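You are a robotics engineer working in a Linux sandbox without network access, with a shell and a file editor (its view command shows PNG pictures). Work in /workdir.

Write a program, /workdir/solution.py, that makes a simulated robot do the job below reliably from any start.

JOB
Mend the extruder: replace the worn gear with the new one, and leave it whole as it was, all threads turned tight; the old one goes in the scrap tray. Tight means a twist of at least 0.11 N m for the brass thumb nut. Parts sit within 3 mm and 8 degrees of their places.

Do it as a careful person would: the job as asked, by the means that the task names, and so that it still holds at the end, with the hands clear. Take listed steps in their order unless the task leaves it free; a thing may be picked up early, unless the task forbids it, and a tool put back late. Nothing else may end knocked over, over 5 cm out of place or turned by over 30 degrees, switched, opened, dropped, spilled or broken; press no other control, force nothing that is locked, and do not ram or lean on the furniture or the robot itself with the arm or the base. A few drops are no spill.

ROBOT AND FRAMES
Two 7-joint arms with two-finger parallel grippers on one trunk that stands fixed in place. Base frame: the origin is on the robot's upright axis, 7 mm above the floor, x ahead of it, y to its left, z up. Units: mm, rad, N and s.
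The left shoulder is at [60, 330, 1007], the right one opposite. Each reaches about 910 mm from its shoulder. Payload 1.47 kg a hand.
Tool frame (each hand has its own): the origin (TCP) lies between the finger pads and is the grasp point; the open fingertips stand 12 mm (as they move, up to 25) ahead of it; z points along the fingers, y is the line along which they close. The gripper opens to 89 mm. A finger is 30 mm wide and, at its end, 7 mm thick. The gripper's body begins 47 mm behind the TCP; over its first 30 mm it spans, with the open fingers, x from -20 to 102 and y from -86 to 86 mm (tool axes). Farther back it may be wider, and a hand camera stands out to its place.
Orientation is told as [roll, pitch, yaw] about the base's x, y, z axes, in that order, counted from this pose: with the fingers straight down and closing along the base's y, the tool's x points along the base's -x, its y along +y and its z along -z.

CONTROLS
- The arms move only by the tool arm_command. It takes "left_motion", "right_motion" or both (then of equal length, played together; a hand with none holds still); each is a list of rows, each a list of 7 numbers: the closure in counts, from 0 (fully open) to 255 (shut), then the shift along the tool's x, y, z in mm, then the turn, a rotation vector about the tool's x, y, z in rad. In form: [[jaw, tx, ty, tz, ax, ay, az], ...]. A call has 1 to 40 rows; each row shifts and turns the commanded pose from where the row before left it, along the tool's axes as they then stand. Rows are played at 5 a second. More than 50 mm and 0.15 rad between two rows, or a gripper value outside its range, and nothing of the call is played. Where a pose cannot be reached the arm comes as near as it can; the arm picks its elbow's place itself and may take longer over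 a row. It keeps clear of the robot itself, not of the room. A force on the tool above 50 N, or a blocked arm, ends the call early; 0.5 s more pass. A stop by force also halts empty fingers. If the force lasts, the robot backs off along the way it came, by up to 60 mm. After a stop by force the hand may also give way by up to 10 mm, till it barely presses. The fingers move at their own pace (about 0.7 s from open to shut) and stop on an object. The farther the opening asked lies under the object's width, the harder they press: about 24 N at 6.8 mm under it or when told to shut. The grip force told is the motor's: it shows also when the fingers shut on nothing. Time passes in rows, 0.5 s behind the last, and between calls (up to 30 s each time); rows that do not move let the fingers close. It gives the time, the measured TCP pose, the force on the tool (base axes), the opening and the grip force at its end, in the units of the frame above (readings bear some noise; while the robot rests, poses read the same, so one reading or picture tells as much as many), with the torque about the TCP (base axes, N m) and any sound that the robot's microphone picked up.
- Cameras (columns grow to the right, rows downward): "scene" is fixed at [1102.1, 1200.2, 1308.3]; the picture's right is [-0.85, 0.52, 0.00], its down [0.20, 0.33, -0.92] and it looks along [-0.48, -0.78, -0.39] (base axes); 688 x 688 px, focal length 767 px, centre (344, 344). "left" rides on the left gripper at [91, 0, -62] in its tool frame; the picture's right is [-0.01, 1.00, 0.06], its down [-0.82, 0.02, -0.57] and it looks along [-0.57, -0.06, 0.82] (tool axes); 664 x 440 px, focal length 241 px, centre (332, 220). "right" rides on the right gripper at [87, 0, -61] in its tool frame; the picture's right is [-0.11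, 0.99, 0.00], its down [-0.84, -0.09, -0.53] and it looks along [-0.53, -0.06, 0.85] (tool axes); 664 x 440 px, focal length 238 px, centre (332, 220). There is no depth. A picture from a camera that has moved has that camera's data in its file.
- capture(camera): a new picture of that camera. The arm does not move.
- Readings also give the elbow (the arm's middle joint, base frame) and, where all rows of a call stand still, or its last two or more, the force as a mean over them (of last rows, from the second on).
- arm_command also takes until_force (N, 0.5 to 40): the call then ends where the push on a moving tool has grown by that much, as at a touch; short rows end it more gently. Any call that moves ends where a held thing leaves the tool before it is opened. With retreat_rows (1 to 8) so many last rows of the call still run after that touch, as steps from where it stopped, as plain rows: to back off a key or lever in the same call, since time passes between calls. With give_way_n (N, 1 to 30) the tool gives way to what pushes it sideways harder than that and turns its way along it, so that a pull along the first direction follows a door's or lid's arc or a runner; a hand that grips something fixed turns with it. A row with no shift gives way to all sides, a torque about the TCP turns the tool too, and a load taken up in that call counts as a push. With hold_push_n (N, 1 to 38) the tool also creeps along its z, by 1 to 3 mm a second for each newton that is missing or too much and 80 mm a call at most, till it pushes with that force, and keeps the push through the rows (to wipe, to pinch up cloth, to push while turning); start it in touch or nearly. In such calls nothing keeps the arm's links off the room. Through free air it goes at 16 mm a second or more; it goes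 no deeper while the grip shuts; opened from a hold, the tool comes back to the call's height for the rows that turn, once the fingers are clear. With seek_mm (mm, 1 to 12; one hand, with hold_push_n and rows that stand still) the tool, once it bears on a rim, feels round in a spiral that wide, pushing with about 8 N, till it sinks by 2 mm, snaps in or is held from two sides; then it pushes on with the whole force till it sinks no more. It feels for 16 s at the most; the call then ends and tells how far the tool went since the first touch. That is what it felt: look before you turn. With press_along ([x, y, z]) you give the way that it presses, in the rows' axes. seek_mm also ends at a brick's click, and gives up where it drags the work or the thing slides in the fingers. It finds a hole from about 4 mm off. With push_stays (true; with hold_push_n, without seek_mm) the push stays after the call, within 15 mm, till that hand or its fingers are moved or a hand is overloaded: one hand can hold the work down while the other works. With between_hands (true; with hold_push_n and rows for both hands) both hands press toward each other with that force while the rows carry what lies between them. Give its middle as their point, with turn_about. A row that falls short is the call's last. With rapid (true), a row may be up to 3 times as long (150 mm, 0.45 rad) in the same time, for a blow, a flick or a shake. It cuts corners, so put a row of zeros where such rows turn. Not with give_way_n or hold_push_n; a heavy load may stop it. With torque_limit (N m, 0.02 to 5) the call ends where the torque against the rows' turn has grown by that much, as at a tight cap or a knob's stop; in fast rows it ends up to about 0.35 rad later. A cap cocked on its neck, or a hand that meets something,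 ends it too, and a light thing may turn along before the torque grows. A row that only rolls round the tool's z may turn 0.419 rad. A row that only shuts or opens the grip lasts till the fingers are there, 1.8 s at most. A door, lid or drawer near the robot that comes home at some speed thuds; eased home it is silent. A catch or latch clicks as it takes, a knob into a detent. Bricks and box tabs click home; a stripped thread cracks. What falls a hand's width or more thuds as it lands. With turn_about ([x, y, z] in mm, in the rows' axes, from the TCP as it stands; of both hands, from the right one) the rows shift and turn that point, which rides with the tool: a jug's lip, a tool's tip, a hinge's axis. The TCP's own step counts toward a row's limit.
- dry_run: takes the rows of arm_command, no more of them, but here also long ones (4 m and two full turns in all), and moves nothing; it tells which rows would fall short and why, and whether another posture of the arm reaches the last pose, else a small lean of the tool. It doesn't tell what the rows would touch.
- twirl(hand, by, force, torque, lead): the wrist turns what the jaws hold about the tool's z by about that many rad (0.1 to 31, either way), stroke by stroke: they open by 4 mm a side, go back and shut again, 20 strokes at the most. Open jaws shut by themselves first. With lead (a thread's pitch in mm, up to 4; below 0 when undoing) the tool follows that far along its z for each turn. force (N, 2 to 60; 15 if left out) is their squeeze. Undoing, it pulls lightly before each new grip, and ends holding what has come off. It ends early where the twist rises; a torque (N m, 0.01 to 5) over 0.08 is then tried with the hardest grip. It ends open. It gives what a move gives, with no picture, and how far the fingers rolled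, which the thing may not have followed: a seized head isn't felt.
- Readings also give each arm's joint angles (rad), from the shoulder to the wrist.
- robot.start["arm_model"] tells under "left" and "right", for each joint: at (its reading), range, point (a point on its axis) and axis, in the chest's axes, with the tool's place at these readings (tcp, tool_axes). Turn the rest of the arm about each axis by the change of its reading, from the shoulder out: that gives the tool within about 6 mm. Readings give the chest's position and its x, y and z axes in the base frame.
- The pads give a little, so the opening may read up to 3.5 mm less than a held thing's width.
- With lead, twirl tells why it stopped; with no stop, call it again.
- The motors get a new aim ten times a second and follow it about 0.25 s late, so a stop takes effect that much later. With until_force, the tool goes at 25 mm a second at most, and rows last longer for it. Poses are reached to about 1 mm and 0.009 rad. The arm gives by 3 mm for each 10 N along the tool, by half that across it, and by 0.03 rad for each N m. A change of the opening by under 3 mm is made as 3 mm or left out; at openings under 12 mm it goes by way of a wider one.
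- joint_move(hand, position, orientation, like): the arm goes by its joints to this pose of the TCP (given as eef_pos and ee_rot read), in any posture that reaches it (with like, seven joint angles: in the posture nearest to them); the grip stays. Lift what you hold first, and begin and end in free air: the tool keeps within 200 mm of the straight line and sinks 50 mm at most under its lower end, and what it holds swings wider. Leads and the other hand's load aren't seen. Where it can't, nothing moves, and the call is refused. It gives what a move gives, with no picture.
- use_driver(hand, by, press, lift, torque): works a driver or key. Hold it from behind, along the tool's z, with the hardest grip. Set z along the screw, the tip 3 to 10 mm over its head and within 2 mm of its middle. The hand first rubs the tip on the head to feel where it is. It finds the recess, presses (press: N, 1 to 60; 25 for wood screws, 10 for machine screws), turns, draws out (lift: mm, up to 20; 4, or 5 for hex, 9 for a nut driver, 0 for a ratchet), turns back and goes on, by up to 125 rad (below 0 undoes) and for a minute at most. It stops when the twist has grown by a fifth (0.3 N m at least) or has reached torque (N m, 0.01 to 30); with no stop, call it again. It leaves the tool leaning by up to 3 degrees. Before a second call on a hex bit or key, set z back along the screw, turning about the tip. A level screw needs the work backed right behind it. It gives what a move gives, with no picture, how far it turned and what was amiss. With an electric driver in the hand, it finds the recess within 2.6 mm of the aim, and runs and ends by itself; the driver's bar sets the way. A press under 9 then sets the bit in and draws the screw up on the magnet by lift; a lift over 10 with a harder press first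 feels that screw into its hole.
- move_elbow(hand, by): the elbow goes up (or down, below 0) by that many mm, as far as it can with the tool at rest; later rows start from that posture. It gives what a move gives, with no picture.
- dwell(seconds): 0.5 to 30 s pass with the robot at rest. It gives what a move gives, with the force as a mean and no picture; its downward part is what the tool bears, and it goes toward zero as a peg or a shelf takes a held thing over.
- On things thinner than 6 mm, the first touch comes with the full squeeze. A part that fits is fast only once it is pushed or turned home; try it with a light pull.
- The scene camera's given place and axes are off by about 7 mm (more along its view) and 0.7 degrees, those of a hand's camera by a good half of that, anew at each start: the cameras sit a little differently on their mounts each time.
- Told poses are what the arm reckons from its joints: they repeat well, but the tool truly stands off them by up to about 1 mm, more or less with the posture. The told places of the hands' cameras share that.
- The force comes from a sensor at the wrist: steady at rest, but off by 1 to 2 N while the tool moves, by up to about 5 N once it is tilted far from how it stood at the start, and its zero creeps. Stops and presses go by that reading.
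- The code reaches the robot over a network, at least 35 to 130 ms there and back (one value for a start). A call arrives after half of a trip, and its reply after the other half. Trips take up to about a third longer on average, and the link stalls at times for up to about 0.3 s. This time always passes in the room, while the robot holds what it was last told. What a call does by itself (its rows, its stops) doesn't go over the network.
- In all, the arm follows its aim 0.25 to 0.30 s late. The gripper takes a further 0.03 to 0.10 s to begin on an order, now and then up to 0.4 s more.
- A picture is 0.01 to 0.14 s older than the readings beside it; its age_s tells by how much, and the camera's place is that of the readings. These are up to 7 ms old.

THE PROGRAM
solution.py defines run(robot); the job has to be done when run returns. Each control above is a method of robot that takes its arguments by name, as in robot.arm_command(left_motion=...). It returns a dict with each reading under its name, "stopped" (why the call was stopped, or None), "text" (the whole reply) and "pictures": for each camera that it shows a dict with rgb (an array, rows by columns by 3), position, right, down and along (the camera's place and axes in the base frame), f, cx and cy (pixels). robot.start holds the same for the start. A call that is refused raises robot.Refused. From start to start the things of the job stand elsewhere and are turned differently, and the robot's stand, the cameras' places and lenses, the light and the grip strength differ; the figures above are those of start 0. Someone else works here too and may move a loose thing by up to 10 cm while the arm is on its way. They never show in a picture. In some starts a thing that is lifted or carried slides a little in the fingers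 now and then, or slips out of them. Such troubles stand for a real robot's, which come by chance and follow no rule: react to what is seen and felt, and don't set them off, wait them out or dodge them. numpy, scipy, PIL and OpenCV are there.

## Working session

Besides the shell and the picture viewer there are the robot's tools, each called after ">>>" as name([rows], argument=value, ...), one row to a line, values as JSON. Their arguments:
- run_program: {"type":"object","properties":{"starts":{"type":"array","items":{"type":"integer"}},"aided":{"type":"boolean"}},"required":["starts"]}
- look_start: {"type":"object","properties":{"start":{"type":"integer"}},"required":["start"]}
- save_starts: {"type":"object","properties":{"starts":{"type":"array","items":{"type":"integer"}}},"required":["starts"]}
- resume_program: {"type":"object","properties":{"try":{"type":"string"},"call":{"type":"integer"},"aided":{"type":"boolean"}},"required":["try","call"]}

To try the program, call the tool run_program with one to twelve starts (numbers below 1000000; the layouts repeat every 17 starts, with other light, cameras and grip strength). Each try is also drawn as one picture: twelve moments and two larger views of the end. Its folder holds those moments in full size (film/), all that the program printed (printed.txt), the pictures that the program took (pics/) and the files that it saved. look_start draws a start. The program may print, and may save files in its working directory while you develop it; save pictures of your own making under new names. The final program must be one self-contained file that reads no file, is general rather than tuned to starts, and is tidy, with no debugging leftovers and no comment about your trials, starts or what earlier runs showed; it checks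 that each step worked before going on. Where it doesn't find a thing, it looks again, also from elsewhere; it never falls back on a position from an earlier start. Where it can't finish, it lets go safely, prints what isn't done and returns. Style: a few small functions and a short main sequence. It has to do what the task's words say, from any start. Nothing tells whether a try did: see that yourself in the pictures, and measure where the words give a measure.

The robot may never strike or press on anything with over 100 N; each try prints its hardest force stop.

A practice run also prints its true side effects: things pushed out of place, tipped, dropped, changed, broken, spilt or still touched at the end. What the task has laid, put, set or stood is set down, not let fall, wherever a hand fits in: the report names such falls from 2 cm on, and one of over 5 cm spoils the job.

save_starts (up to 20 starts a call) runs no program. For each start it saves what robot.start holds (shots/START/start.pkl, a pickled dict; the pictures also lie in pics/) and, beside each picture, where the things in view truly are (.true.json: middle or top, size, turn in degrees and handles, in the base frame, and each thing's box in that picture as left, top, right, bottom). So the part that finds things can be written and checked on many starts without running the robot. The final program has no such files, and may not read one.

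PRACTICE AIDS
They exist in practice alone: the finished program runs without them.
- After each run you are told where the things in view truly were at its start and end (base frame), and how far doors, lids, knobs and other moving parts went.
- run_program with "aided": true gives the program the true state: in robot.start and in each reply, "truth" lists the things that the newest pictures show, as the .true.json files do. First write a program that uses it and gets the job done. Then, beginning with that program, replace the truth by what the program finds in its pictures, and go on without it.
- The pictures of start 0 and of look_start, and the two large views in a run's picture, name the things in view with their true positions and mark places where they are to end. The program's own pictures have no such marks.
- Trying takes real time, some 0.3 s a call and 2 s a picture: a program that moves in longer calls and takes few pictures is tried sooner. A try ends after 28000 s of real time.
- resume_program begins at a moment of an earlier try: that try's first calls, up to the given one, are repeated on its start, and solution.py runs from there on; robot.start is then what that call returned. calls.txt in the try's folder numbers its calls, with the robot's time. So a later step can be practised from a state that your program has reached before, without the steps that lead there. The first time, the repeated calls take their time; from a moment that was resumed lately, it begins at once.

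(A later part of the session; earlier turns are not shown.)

View /workdir/out/ov0.png

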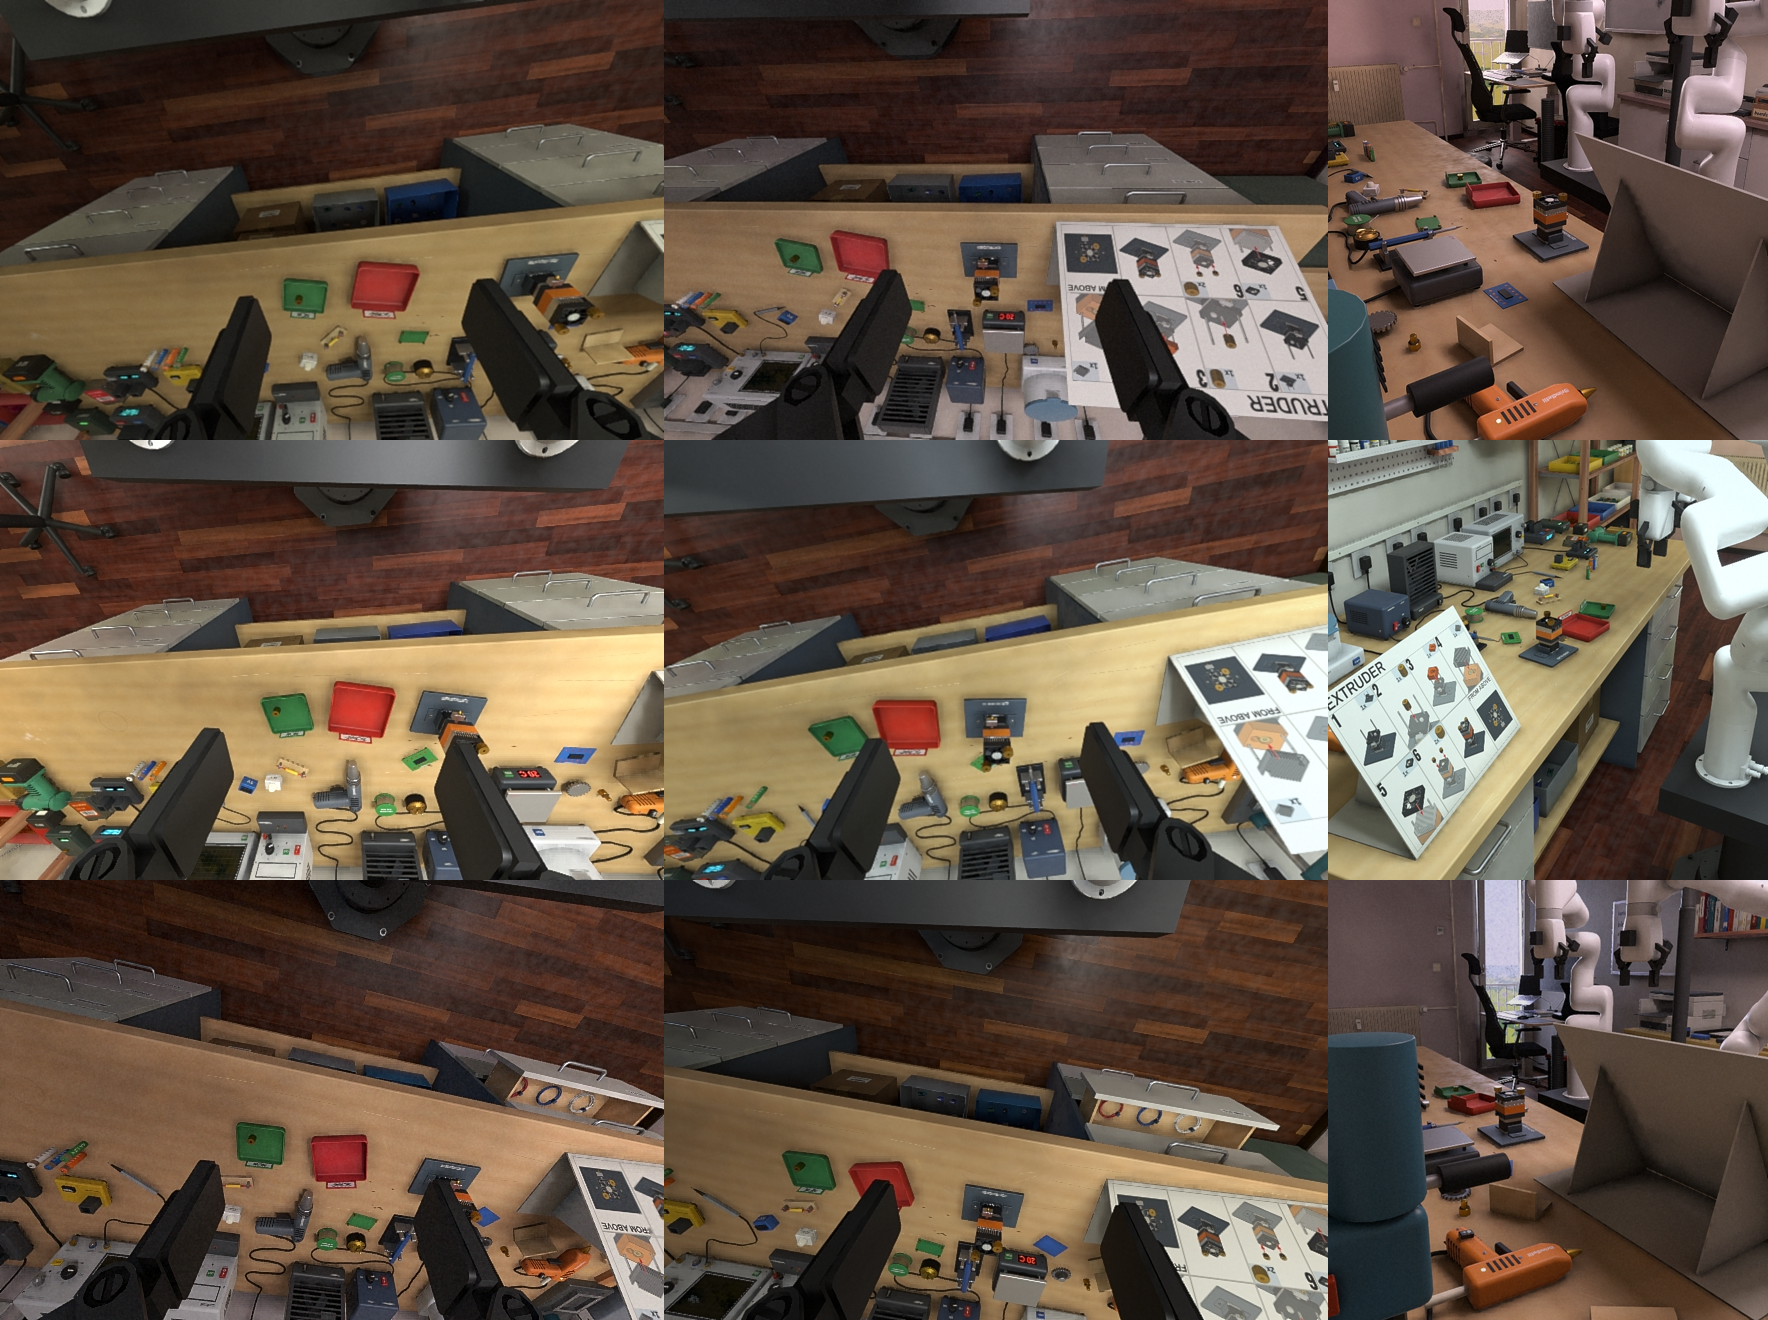

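View /workdir/out/ov1.png

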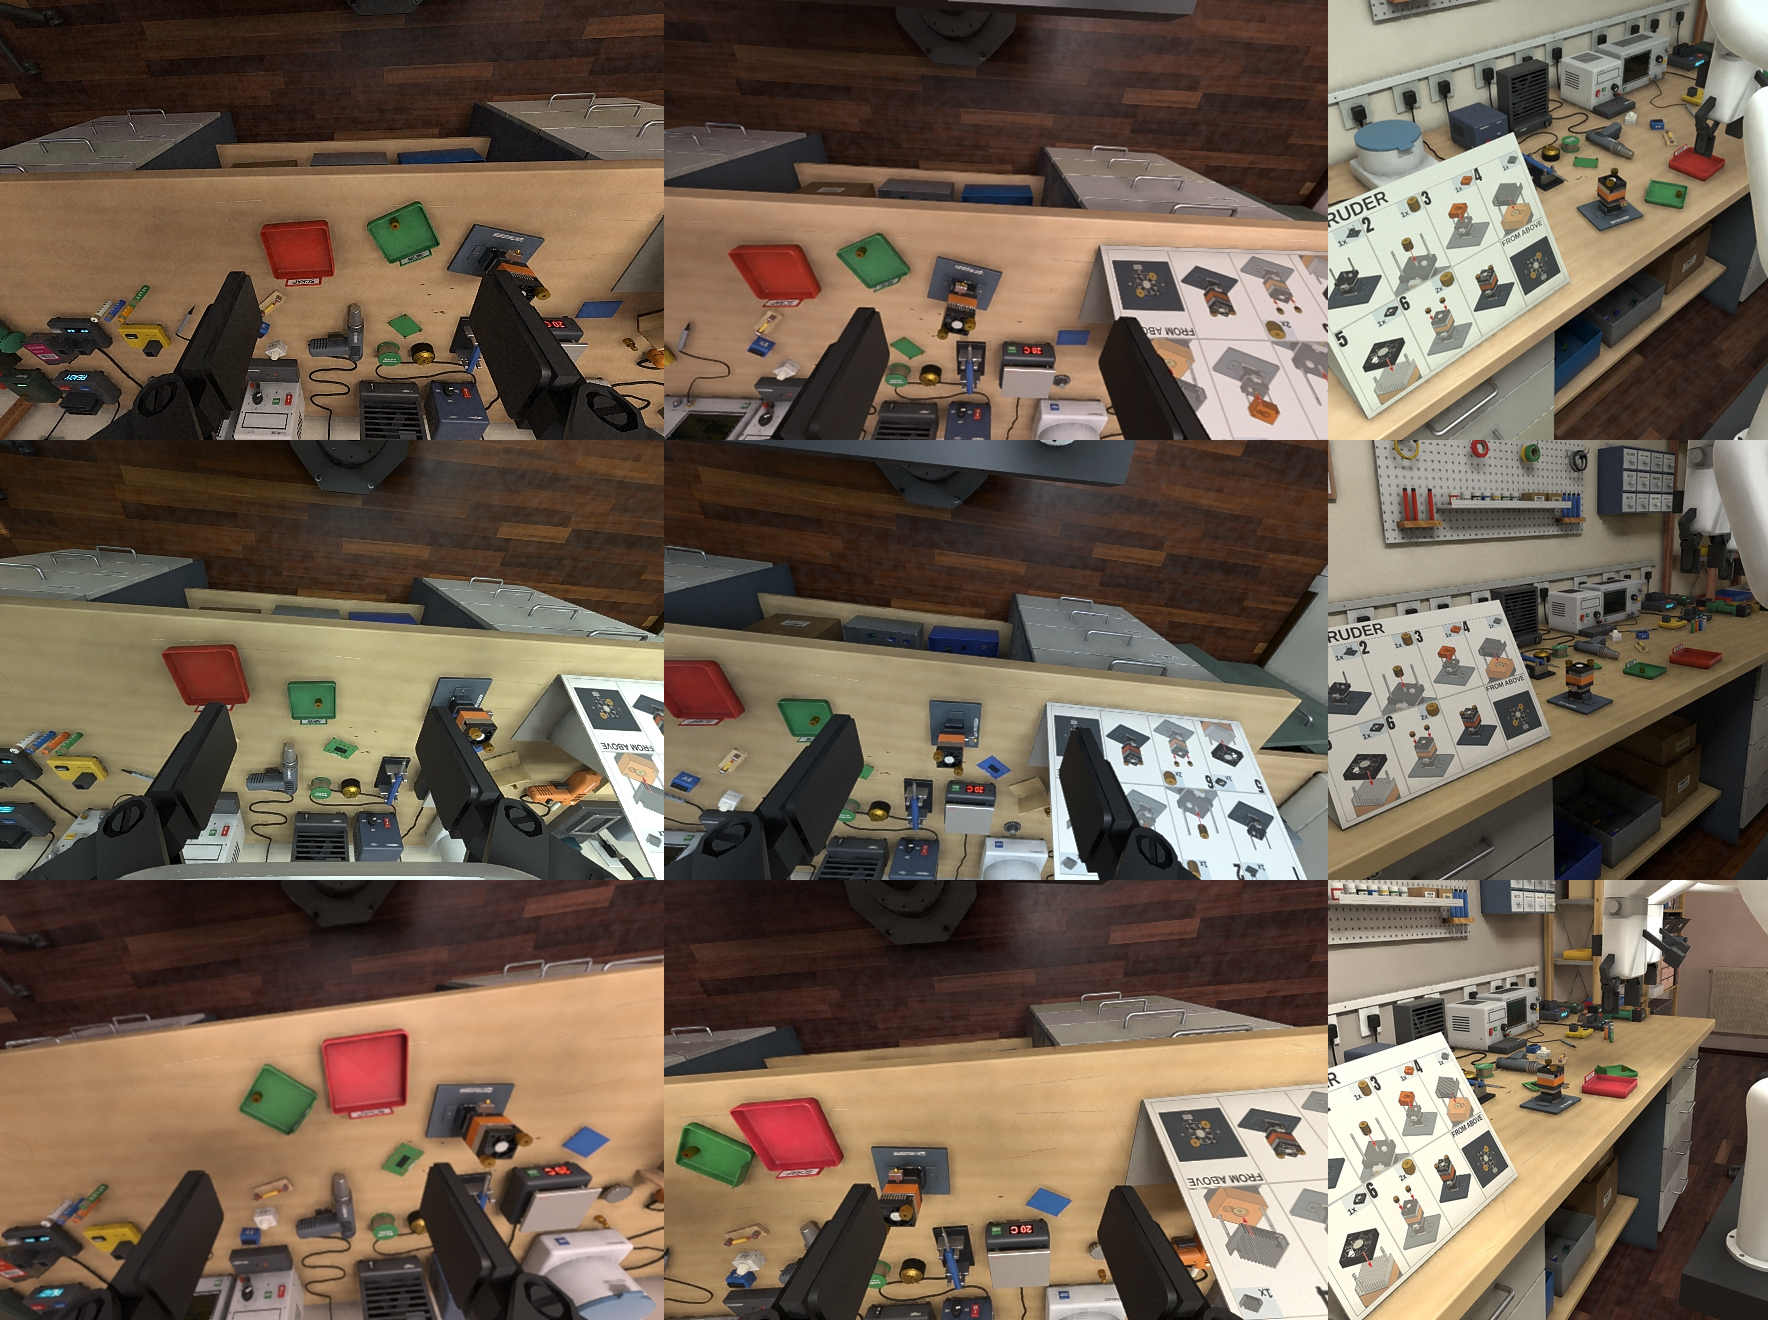

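```bash
cd /workdir; cat > dev/base.py <<'E'
import numpy as np, json, pickle, time
from scipy.spatial.transform import Rotation as Rot
from PIL import Image
R0=np.diag([-1.,1.,-1.])
def rmat(rpy): return Rot.from_euler('xyz',rpy).as_matrix()@R0
class Arm:
    def __init__(s,robot,hand):
        s.r=robot; s.h=hand; s.last=robot.start; s.jaw=0
    @property
    def p(s): return np.array(s.last[s.h+'_eef_pos'])
    @property
    def R(s): return rmat(s.last[s.h+'_ee_rot'])
    def rows(s,p,R,step=40,rstep=.14):
        p0,Ra=s.p,s.R
        rv=Rot.from_matrix(Ra.T@R).as_rotvec()
        n=max(1,int(np.ceil(max(np.linalg.norm(p-p0)/step,np.linalg.norm(rv)/rstep))))
        out=[]
        for i in range(n):
            Ri=Ra@Rot.from_rotvec(rv*i/n).as_matrix()
            out.append([s.jaw,*(Ri.T@(p-p0)/n),*(rv/n)])
        return [[float(v) for v in r] for r in out]
    def cmd(s,rows,**k):
        s.last=s.r.arm_command(**{s.h+'_motion':rows},**k); return s.last
    def go(s,p,R=None,step=40,**k):
        R=s.R if R is None else R
        rows=s.rows(np.array(p,float),R,step)
        for i in range(0,len(rows),40): s.cmd(rows[i:i+40],**k)
        print('go',np.round(p,1),'->',s.p,s.last[s.h+'_ee_rot'],s.last['stopped'],s.last[s.h+'_ft_force'],list(s.last.get('pictures',{})))
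        return s.last
    def snap(s,name,cam=None):
        r=s.r.capture(camera=cam or s.h); pic=r['pictures'][cam or s.h]
        pickle.dump(r,open(name+'.pkl','wb'))
        return pic
E
cat dev/base.py > solution.py; cat >> solution.py <<'E'
def run(robot):
    T={}
    for t in robot.start['truth']:
        print(t)
        if 'centre' in t: T.setdefault(t['name'],t)
    L=Arm(robot,'left')
    c=np.array(T['cooling fan']['centre'])
    print(L.go(c+[-60,0,170],rmat([0,0,0]))['text'])
    L.snap('a')
    L.go(c+[0,0,70],rmat([0,0,0])); L.snap('b')
    L.go(c+[0,0,40],rmat([0,0,0])); L.snap('c')
    L.go(c+[0,0,70],rmat([0,0,0]))
    L.go(c+[-60,0,10],rmat([0,-0.5,0])); L.snap('d')
    L.go(c+[-60,0,100],rmat([0,0,0]))
    L.go(c+[0,0,50],rmat([0,0,1.57])); L.snap('e')
    L.go(c+[0,0,50],rmat([0,0,0]))
    L.go(c+[0,0,50],rmat([0,0,-1.57])); L.snap('f')
    L.go(c+[-100,0,150],rmat([0,0,0]))
    L.go([380,436,1200],rmat([0,0,0]))
    L.go([420,660,1130],rmat([0,-0.45,0])); L.snap('g')
    L.go([420,780,1130],rmat([0,-0.45,0])); L.snap('h')
    print(L.last['text'])
E
```

```text
(no output)
```

>>> run_program(starts=[0], aided=true)

```text
start 0: the program ran to its end; ended at 27 s after 21 calls; force stops 0; side effects: none; picture: runs/002_start0/film.png
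truly, at the start (base frame, mm): extruder middle [623.0, 396.0, 907.0], turned -89.0 degrees; new gear middle [636.0, -90.0, 865.0], turned -30.0 degrees; gear cover middle [623.0, 396.0, 922.0], turned -89.0 degrees; finned cooler middle [623.0, 396.0, 936.0], turned -89.0 degrees; cooling fan middle [623.0, 396.0, 948.0], turned -89.0 degrees; brass thumb nut middle [604.0, 415.0, 961.0], turned 116.0 degrees; brass thumb nut middle [643.0, 378.0, 961.0], turned 53.0 degrees; scrap tray top [616.0, 90.0, 857.0], turned -101.0 degrees; scrap tray middle [616.0, 90.0, 874.0], turned -101.0 degrees; spares tray middle [631.0, -77.0, 868.0], turned -103.0 degrees
truly, at the end (base frame, mm): extruder middle [623.0, 396.0, 907.0], turned -89.0 degrees; new gear middle [636.0, -90.0, 865.0], turned -30.0 degrees; gear cover middle [623.0, 396.0, 922.0], turned -89.0 degrees; finned cooler middle [623.0, 396.0, 936.0], turned -89.0 degrees; cooling fan middle [623.0, 396.0, 948.0], turned -89.0 degrees; brass thumb nut middle [604.0, 415.0, 961.0], turned 116.0 degrees; brass thumb nut middle [643.0, 378.0, 961.0], turned 53.0 degrees; scrap tray top [616.0, 90.0, 857.0], turned -101.0 degrees; extruder leaflet middle [600.0, 753.0, 989.0], turned -89.0 degrees; scrap tray middle [616.0, 90.0, 874.0], turned -101.0 degrees; spares tray middle [631.0, -77.0, 868.0], turned -103.0 degrees
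truly, parts that move: reflow hot plate start key slides from 0 (shut) to 3 (open) mm: -0 at the start, -0 to -0 on the way, -0 at the end
2, 3.06]
left_elbow: [145.1, 358.1, 1291.1]
right_eef_pos: [318.9, 27.4, 1151.2]
right_ee_rot: [0.002, 0.0, 0.001]
right_ft_force: [-0.1, 0.1, 0.1]
right_moment: [-0.01, -0.02, 0.0]
right_width: 88.8
right_grip_force: 0.1
right_joint angles: [0.846, -0.086, 0.091, 1.606, 0.009, 1.62, -2.206]
right_elbow: [74.0, -306.9, 1303.1]
left joints allow a turn about the tool's z of: [6.283, 0.0]
chest position: [0.1, -0.0, 1006.9]
chest axes: [[1.0, 0.0, 0.0], [0.0, 1.0, 0.0], [0.0, 0.0, 1.0]]
go [ 623.  396. 1018.] -> [ 623.3  395.3 1017.1] [0.0, 0.0, -0.002] None [-0.4, -0.5, -0.3] []
go [623. 396. 988.] -> [622.3 395.8 988.1] [-0.002, 0.003, 0.005] None [0.4, 0.0, -0.3] []
go [ 623.  396. 1018.] -> [ 622.9  396.  1017.8] [-0.002, 0.005, -0.001] None [-0.9, -0.1, -0.5] []
go [563. 396. 958.] -> [563.7 396.3 958.5] [0.005, -0.502, 0.001] None [-0.4, 0.1, -0.7] []
go [ 563.  396. 1048.] -> [ 562.2  395.4 1045.8] [0.0, -0.007, -0.003] None [-0.7, 0.1, -0.4] []
go [623. 396. 998.] -> [ 588.   391.8 1028. ] [0.002, -0.003, 0.616] stopped in row 7 (left hand): the arm was blocked (arm near the other arm); the commanded pose is now the measured one [0.6, -2.3, -1.7] []
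go [623. 396. 998.] -> [ 621.9  400.5 1000.6] [0.001, 0.002, 0.007] None [-0.5, 0.2, 0.1] []
go [623. 396. 998.] -> [621.5 396.3 997.8] [0.002, 0.0, -1.575] None [-0.3, -0.2, -0.1] []
go [ 523.  396. 1098.] -> [ 524.   395.1 1098.3] [0.005, -0.002, 0.007] None [-0.4, -0.7, -0.3] []
go [ 380  436 1200] -> [ 379.7  437.2 1199.7] [-0.003, 0.0, -0.005] None [0.2, -0.5, 0.1] []
go [ 420  660 1130] -> [ 420.2  659.5 1130.2] [-0.005, -0.45, -0.002] None [0.2, -0.5, 0.5] []
go [ 420  780 1130] -> [ 419.   780.6 1129.5] [0.002, -0.45, 0.002] None [-0.1, -0.2, 0.1] []
clock: 26.8
left_eef_pos: [419.0, 780.6, 1129.5]
left_ee_rot: [0.002, -0.45, 0.002]
left_ft_force: [-0.1, -0.2, 0.1]
left_moment: [0.06, -0.04, 0.01]
left_width: 88.8
left_grip_force: 0.1
left_joint angles: [1.234, -0.234, -2.14, 1.525, 0.173, 1.22, 2.161]
left_elbow: [69.9, 434.8, 1284.9]
right_eef_pos: [319.3, 27.7, 1151.4]
right_ee_rot: [0.002, 0.0, 0.002]
right_ft_force: [0.0, 0.2, 0.0]
right_moment: [-0.03, 0.0, -0.01]
right_width: 88.8
right_grip_force: 0.0
right_joint angles: [0.846, -0.086, 0.091, 1.606, 0.009, 1.62, -2.206]
right_elbow: [73.9, -307.0, 1302.8]
left joints allow a turn about the tool's z of: [5.934, -0.873]
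chest position: [0.1, 0.1, 1006.9]
chest axes: [[1.0, 0.0, 0.0], [0.0, 1.0, -0.0001], [0.0, 0.0001, 1.0]]
stops so far: 1
```

```bash
cd /workdir; ls -R runs/002_start0 | head -60; cat runs/002_start0/calls.txt; head -30 runs/002_start0/printed.txt | cut -c1-300
```

```text
runs/002_start0:
a.pkl
b.pkl
c.pkl
calls.txt
d.pkl
e.pkl
f.pkl
film
film.png
g.pkl
h.pkl
pics
printed.txt
solution.py

runs/002_start0/film:
00_0s.png
01_0s.png
02_5s.png
03_5s.png
04_11s.png
05_11s.png
06_19s.png
07_19s.png
08_25s.png
09_25s.png
10_27s.png
11_27s.png

runs/002_start0/pics:
000_left.json
000_left.png
000_right.json
000_right.png
000_scene.json
000_scene.png
002_left.json
002_left.png
004_left.json
004_left.png
007_left.json
007_left.png
010_left.json
010_left.png
014_left.json
014_left.png
018_left.json
018_left.png
023_left.json
023_left.png
025_left.json
025_left.png
1 2.8 s arm_command
2 2.9 s capture
3 5.0 s arm_command
4 5.1 s capture
5 6.0 s arm_command
6 6.2 s capture
7 7.0 s arm_command
8 8.6 s arm_command
9 8.7 s capture
10 11.0 s arm_command
11 13.7 s arm_command
12 13.8 s capture
13 15.5 s arm_command
14 18.5 s arm_command
15 18.6 s capture
16 21.7 s arm_command
17 23.3 s arm_command
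18 25.1 s arm_command
19 25.3 s capture
20 26.8 s arm_command
21 26.9 s capture
{'name': 'extruder', 'centre': [623.0, 396.0, 907.0], 'size': [130.0, 110.0, 107.0], 'yaw': -89.0, 'tilt': 0, 'foot_top_z': [853.0, 960.0]}
{'name': 'new gear', 'centre': [636.0, -90.0, 865.0], 'size': [15.0, 15.0, 15.0], 'yaw': -30.0, 'tilt': 0, 'foot_top_z': [857.0, 873.0]}
{'name': 'gear cover', 'centre': [623.0, 396.0, 922.0], 'size': [50.0, 50.0, 17.0], 'yaw': -89.0, 'tilt': 0, 'foot_top_z': [913.0, 930.0]}
{'name': 'finned cooler', 'centre': [623.0, 396.0, 936.0], 'size': [50.0, 50.0, 12.0], 'yaw': -89.0, 'tilt': 0, 'foot_top_z': [930.0, 942.0]}
{'name': 'cooling fan', 'centre': [623.0, 396.0, 948.0], 'size': [50.0, 50.0, 11.0], 'yaw': -89.0, 'tilt': 0, 'foot_top_z': [942.0, 953.0]}
{'name': 'brass thumb nut', 'centre': [604.0, 415.0, 961.0], 'size': [17.0, 17.0, 13.0], 'yaw': 116.0, 'tilt': 0, 'foot_top_z': [954.0, 967.0]}
{'name': 'brass thumb nut', 'centre': [643.0, 378.0, 961.0], 'size': [17.0, 17.0, 13.0], 'yaw': 53.0, 'tilt': 0, 'foot_top_z': [954.0, 967.0]}
{'name': 'scrap tray', 'top': [616.0, 90.0, 857.0], 'size': [111.0, 111.0], 'yaw': -101.0}
{'name': 'scrap tray', 'centre': [616.0, 90.0, 874.0], 'size': [121.0, 121.0, 43.0], 'yaw': -101.0, 'tilt': 0, 'foot_top_z': [853.0, 896.0]}
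{'name': 'spares tray', 'centre': [631.0, -77.0, 868.0], 'size': [93.0, 93.0, 30.0], 'yaw': -103.0, 'tilt': 0, 'foot_top_z': [853.0, 883.0]}
go [ 563.  396. 1118.] -> [ 562.6  397.2 1119. ] [0.0, -0.002, -0.002] None [-0.2, -0.2, 0.0] []
clock: 2.8
left_eef_pos: [562.6, 397.2, 1119.0]
left_ee_rot: [0.0, -0.002, -0.002]
left_ft_force: [-0.2, -0.2, 0.0]
left_moment: [0.03, -0.04, -0.01]
left_width: 88.8
left_grip_force: 0.0
left_joint angles: [-0.63, 0.14, 0.553, 1.459, -0.073, 1.562, 3.06]
left_elbow: [145.1, 358.1, 1291.1]
right_eef_pos: [318.9, 27.4, 1151.2]
right_ee_rot: [0.002, 0.0, 0.001]
right_ft_force: [-0.1, 0.1, 0.1]
right_moment: [-0.01, -0.02, 0.0]
right_width: 88.8
right_grip_force: 0.1
right_joint angles: [0.846, -0.086, 0.091, 1.606, 0.009, 1.62, -2.206]
right_elbow: [74.0, -306.9, 1303.1]
left joints allow a turn about the tool's z of: [6.283, 0.0]
chest position: [0.1, -0.0, 1006.9]
```

```bash
cd /workdir; python3 -c "
from PIL import Image
d='runs/002_start0/pics/'
W=Image.new('RGB',(1600,1200))
for i,(n,b) in enumerate([('004',(232,130,432,280)),('007',(212,130,452,310)),('010',(212,110,452,290)),('018',(212,130,452,310))]):
    W.paste(Image.open(d+n+'_left.png').crop(b).resize((800,600),Image.LANCZOS),(800*(i%2),600*(i//2)))
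W.save('out/a.png')
Image.open(d+'025_left.png').rotate(180).resize((1660,1100),Image.LANCZOS).save('out/b.png')
"
```

```text
(no output)
```

View /workdir/out/a.png

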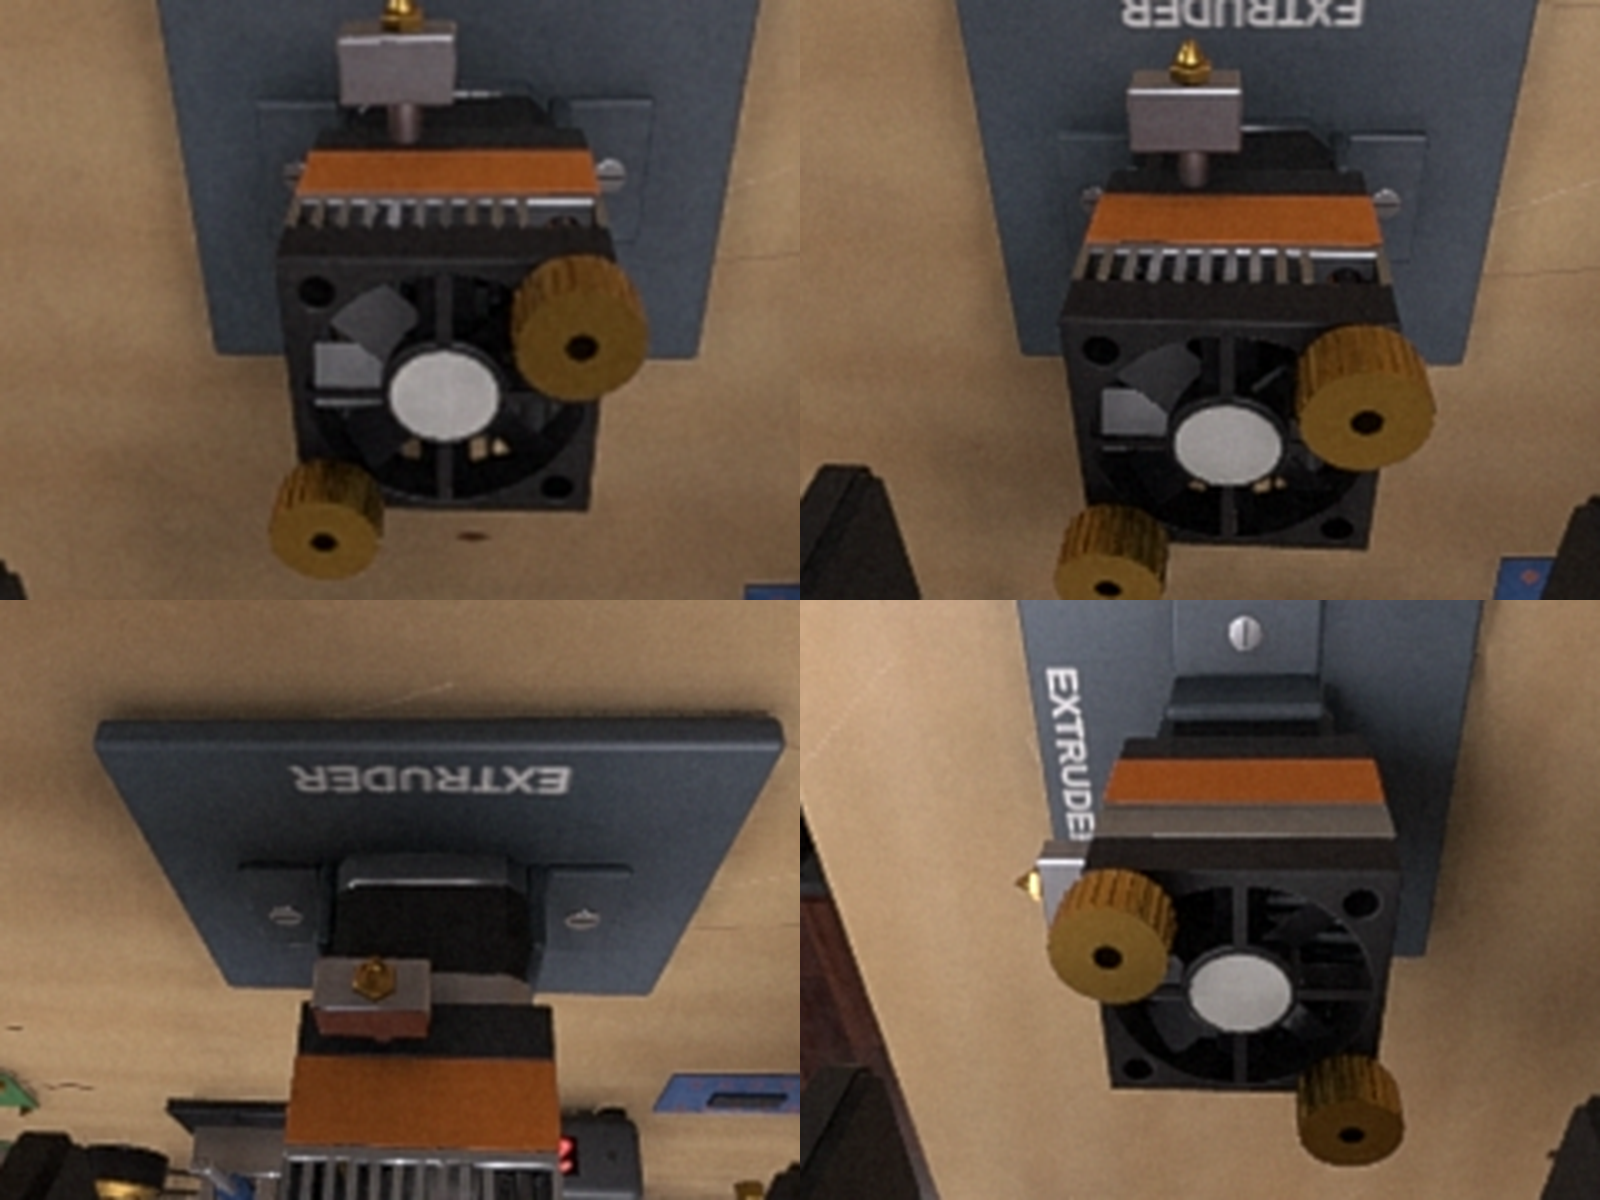

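View /workdir/out/b.png

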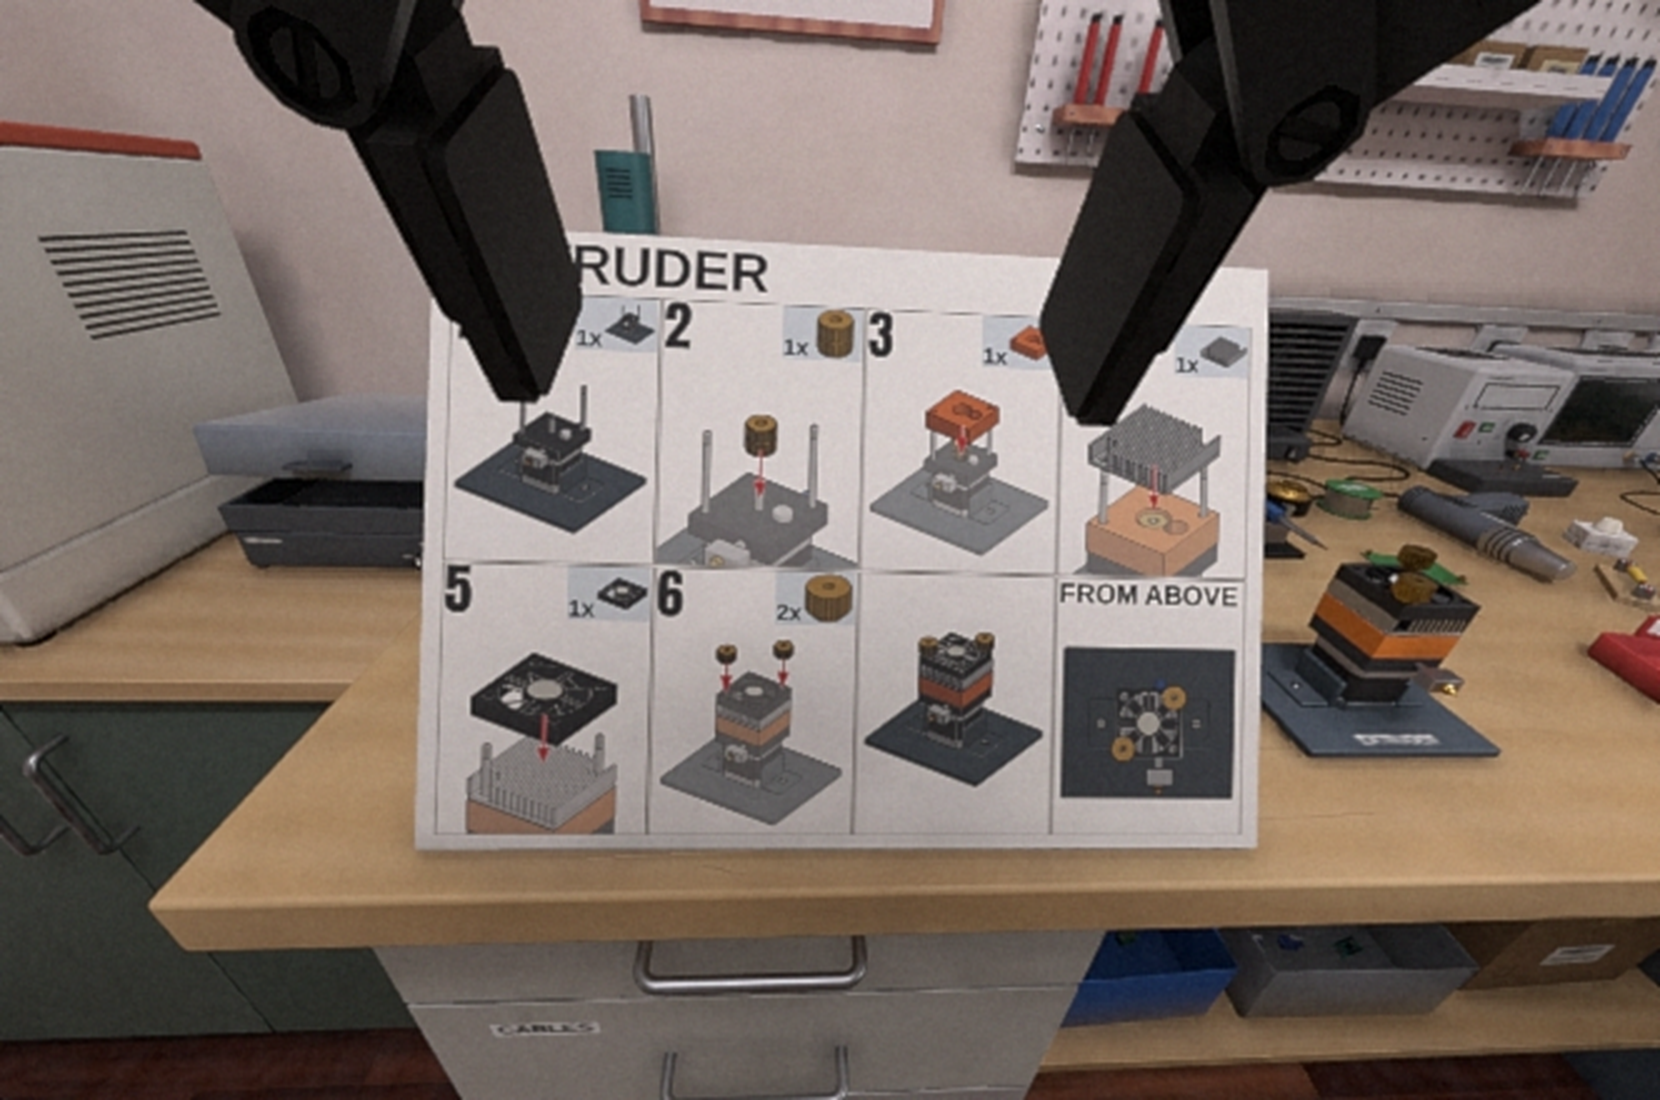

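```bash
cd /workdir; grep -ho '"name": "new gear"[^}]*' shots/*/pics/*.true.json | grep -o '"tilt": [0-9.]*' | sort | uniq -c
cat > dev/base.py <<'E'
import numpy as np, json, pickle, time
from scipy.spatial.transform import Rotation as Rot
np.set_printoptions(suppress=True,precision=2,linewidth=160)
R0=np.diag([-1.,1.,-1.])
def rmat(rpy): return Rot.from_euler('xyz',rpy).as_matrix()@R0
def down(yaw): return rmat([0,0,yaw])
class Arm:
    def __init__(s,robot,hand):
        s.r=robot; s.h=hand; s.last=robot.start; s.jaw=0; s.sync()
    def sync(s): s.cp=s.p; s.cR=s.R
    @property
    def p(s): return np.array(s.last[s.h+'_eef_pos'])
    @property
    def R(s): return rmat(s.last[s.h+'_ee_rot'])
    @property
    def F(s): return np.array(s.last[s.h+'_ft_force'])
    def rows(s,p,R,step=40,rstep=.14):
        p0,Ra=s.cp,s.cR
        rv=Rot.from_matrix(Ra.T@R).as_rotvec()
        n=max(1,int(np.ceil(max(np.linalg.norm(p-p0)/step,np.linalg.norm(rv)/rstep))))
        out=[]
        for i in range(n):
            Ri=Ra@Rot.from_rotvec(rv*i/n).as_matrix()
            out.append([s.jaw,*(Ri.T@(p-p0)/n),*(rv/n)])
        return [[float(v) for v in r] for r in out]
    def cmd(s,rows,**k):
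        s.last=s.r.arm_command(**{s.h+'_motion':rows},**k); return s.last
    def show(s,tag):
        l=s.last;h=s.h
        print(tag,'t',l['clock'],'p',s.p,'e',s.p-s.cp,'rot',l[h+'_ee_rot'],'F',s.F,'M',l[h+'_moment'],'w',l[h+'_width'],l[h+'_grip_force'],l['stopped'] or '')
    def go(s,p,R=None,step=40,tag='go',**k):
        R=s.cR if R is None else R
        p=np.array(p,float)
        rows=s.rows(p,R,step)
        for i in range(0,len(rows),40): s.cmd(rows[i:i+40],**k)
        s.cp,s.cR=p,R
        s.show(tag)
        if s.last['stopped']: s.sync()
        return s.last
    def grip(s,jaw,n=1):
        s.jaw=int(jaw); s.cmd([[s.jaw,0,0,0,0,0,0]]*n); s.show(f'grip {jaw}')
    def snap(s,name,cam=None):
        r=s.r.capture(camera=cam or s.h); pic=r['pictures'][cam or s.h]
        pickle.dump(r,open(name+'.pkl','wb'))
        return pic
def extra(r):
    keys=('clock','left_','right_','chest')
    return ' | '.join(l for l in r['text'].split('\n') if not l.startswith(keys))
E
cat dev/base.py > solution.py; cat >> solution.py <<'E'
def run(robot):
    L=Arm(robot,'left')
    Y=down(-1.57)
    L.go([520,240,1100],Y)
    L.go([520,240,900],Y)
    for jaw in (0,50,100,150,200,230,255):
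        L.grip(jaw)
        L.go([520,240,850],Y,until_force=3,step=3,tag='touch'); print(extra(L.last))
        L.grip(jaw,3)
        L.go([520,240,890],Y)
    for d in ([0,0,0],[1,0,0],[1,0,0],[-1,0,0],[-.3,0,0],[-.3,0,0],[0,.3,0],[0,.3,0],[0,-.3,0],[0,0,0],[0,0,1],[0,0,-1],[0,0,0]):
        L.go(L.cp+d,tag=str(d))
    L.go([520,240,1030],Y)
    L.grip(150)
    L.go([604,415,1010],Y)
    L.go([604,415,980],Y,until_force=5,step=5)
    L.grip(150,3)
    L.snap('a')
    L.grip(255);L.grip(255,3)
    L.snap('b')
    for i in range(3):
        L.last=robot.twirl(hand='left',by=-31,lead=-0.7,torque=0.5,force=20); L.show('twirl'); print(extra(L.last))
        L.snap('c%d'%i)
        if L.last['left_grip_force']>3: break
E
```

```text
     48 "tilt": 0
```

>>> run_program(starts=[0], aided=true)

```text
start 0: the program ran to its end; ended at 179 s after 56 calls; force stops 0; side effects: ph nut is still touched; picture: runs/003_start0/film.png
truly, at the start (base frame, mm): extruder middle [623.0, 396.0, 907.0], turned -89.0 degrees; new gear middle [636.0, -90.0, 865.0], turned -30.0 degrees; gear cover middle [623.0, 396.0, 922.0], turned -89.0 degrees; finned cooler middle [623.0, 396.0, 936.0], turned -89.0 degrees; cooling fan middle [623.0, 396.0, 948.0], turned -89.0 degrees; brass thumb nut middle [604.0, 415.0, 961.0], turned 116.0 degrees; brass thumb nut middle [643.0, 378.0, 961.0], turned 53.0 degrees; scrap tray top [616.0, 90.0, 857.0], turned -101.0 degrees; scrap tray middle [616.0, 90.0, 874.0], turned -101.0 degrees; spares tray middle [631.0, -77.0, 868.0], turned -103.0 degrees
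truly, at the end (base frame, mm): extruder middle [623.0, 397.0, 907.0], turned -89.0 degrees; new gear middle [636.0, -90.0, 865.0], turned -30.0 degrees; gear cover middle [622.0, 397.0, 922.0], turned -89.0 degrees; finned cooler middle [622.0, 397.0, 936.0], turned -89.0 degrees; cooling fan middle [622.0, 397.0, 948.0], turned -89.0 degrees; brass thumb nut middle [603.0, 415.0, 969.0], turned -174.0 degrees; brass thumb nut middle [642.0, 378.0, 961.0], turned 53.0 degrees; scrap tray top [616.0, 90.0, 857.0], turned -101.0 degrees; reflow hot plate start key middle [813.0, 394.0, 878.0], slid to -0.0 (shut 0.0, open 3.0); pasted board middle [792.0, 532.0, 856.0], turned -85.0 degrees; reflow hot plate middle [879.0, 434.0, 885.0], turned -89.0 degrees; soldering iron middle [872.0, 304.0, 893.0], turned -89.0 degrees; soldering iron rest middle [893.0, 304.0, 878.0], turned -89.0 degrees; extruder leaflet middle [600.0, 753.0, 989.0], turned -89.0 degrees; kit board middle [813.0, 169.0, 858.0], turned -98.0 degrees; scrap tray middle [616.0, 90.0, 874.0], turned -101.0 degrees
truly, parts that move: reflow hot plate start key slides from 0 (shut) to 3 (open) mm: -0 at the start, -0 to -0 on the way, -0 at the end
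3 
[-0.3, 0, 0] t 46.9 p [520.9 239.6 889.4] e [ 0.5 -0.4 -0.6] rot [0.003, -0.002, -1.573] F [-0.3 -0.7  0. ] M [0.1, -0.04, 0.0] w 0.0 19.5 
[0, 0.3, 0] t 47.7 p [520.3 240.1 889.2] e [-0.1 -0.2 -0.8] rot [0.003, -0.002, -1.573] F [-0.1 -0.4 -0.1] M [0.06, -0.02, 0.01] w 0.0 19.5 
[0, 0.3, 0] t 48.6 p [520.3 240.1 889.2] e [-0.1 -0.5 -0.8] rot [0.003, -0.002, -1.573] F [-0.1 -0.5  0.2] M [0.08, -0.02, 0.0] w 0.0 19.3 
[0, -0.3, 0] t 49.4 p [520.3 240.1 889.2] e [-0.1 -0.2 -0.8] rot [0.003, -0.002, -1.573] F [-0.2 -0.1  0.2] M [0.02, -0.02, 0.0] w 0.0 19.2 
[0, 0, 0] t 50.2 p [520.3 240.1 889.2] e [-0.1 -0.2 -0.8] rot [0.003, -0.002, -1.573] F [-0.2 -0.2  0.1] M [0.03, -0.02, 0.0] w 0.0 19.5 
[0, 0, 1] t 51.1 p [520.3 240.1 890.6] e [-0.1 -0.2 -0.4] rot [0.003, -0.002, -1.573] F [-0.2  0.  -0.5] M [0.01, -0.04, 0.0] w 0.0 19.3 
[0, 0, -1] t 52.0 p [520.3 240.1 890.5] e [-0.1 -0.2  0.5] rot [0.003, -0.002, -1.573] F [ 0.1 -0.2 -0.5] M [0.03, 0.0, 0.0] w 0.0 19.8 
[0, 0, 0] t 52.8 p [520.3 240.1 890.5] e [-0.1 -0.2  0.5] rot [0.003, -0.002, -1.573] F [ 0.2 -0.2 -0.2] M [0.03, 0.02, 0.0] w 0.0 19.7 
go t 54.3 p [ 519.6  240.3 1030. ] e [-0.4  0.3  0. ] rot [0.003, -0.002, -1.573] F [ 0.  -0.7  0.1] M [0.1, -0.01, 0.0] w 0.0 20.0 
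grip 150 t 55.5 p [ 519.8  240.3 1029.8] e [-0.2  0.3 -0.2] rot [0.003, -0.002, -1.573] F [ 0.1 -0.3 -0.1] M [0.06, 0.01, 0.0] w 36.8 0.0 
go t 57.1 p [ 604.9  415.1 1009.6] e [ 0.9  0.1 -0.4] rot [0.0, -0.005, -1.572] F [-0.4 -0.3  0.2] M [0.04, -0.07, 0.0] w 36.8 0.2 
go t 59.0 p [604.  414.8 979.4] e [ 0.  -0.2 -0.6] rot [0.0, -0.003, -1.572] F [-0.5 -0.3  0.1] M [0.05, -0.07, 0.0] w 36.8 0.2 
grip 150 t 60.2 p [604.  414.7 979.8] e [ 0.  -0.3 -0.2] rot [0.002, -0.003, -1.572] F [-0.2 -0.4 -0.4] M [0.07, -0.04, 0.0] w 36.8 0.1 
grip 255 t 61.8 p [604.5 414.7 979.7] e [ 0.5 -0.3 -0.3] rot [0.002, -0.003, -1.572] F [ 1.9 -0.1 -0.1] M [0.01, -0.06, 0.0] w 17.3 24.2 
grip 255 t 63.0 p [604.5 414.7 979.7] e [ 0.5 -0.3 -0.3] rot [0.002, -0.003, -1.572] F [2.1 0.1 0. ] M [0.0, -0.06, 0.0] w 17.3 24.0 
twirl t 135.8 p [603.9 414.6 981.2] e [-0.1 -0.4  1.2] rot [0.009, -0.014, -0.354] F [-0.1  0.1  0.3] M [-0.01, -0.02, 0.0] w 25.9 0.0 
fingers rolled: -16.93 | strokes: 6
twirl t 178.7 p [602.9 414.5 987.2] e [-1.1 -0.5  7.2] rot [0.009, -0.014, -0.18] F [-0.5 -0.2 -0.3] M [0.03, -0.07, 0.0] w 16.8 24.0 it has come off its thread and is still held
fingers rolled: -9.599 | strokes: 4 | stopped: it has come off its thread and is still held
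```

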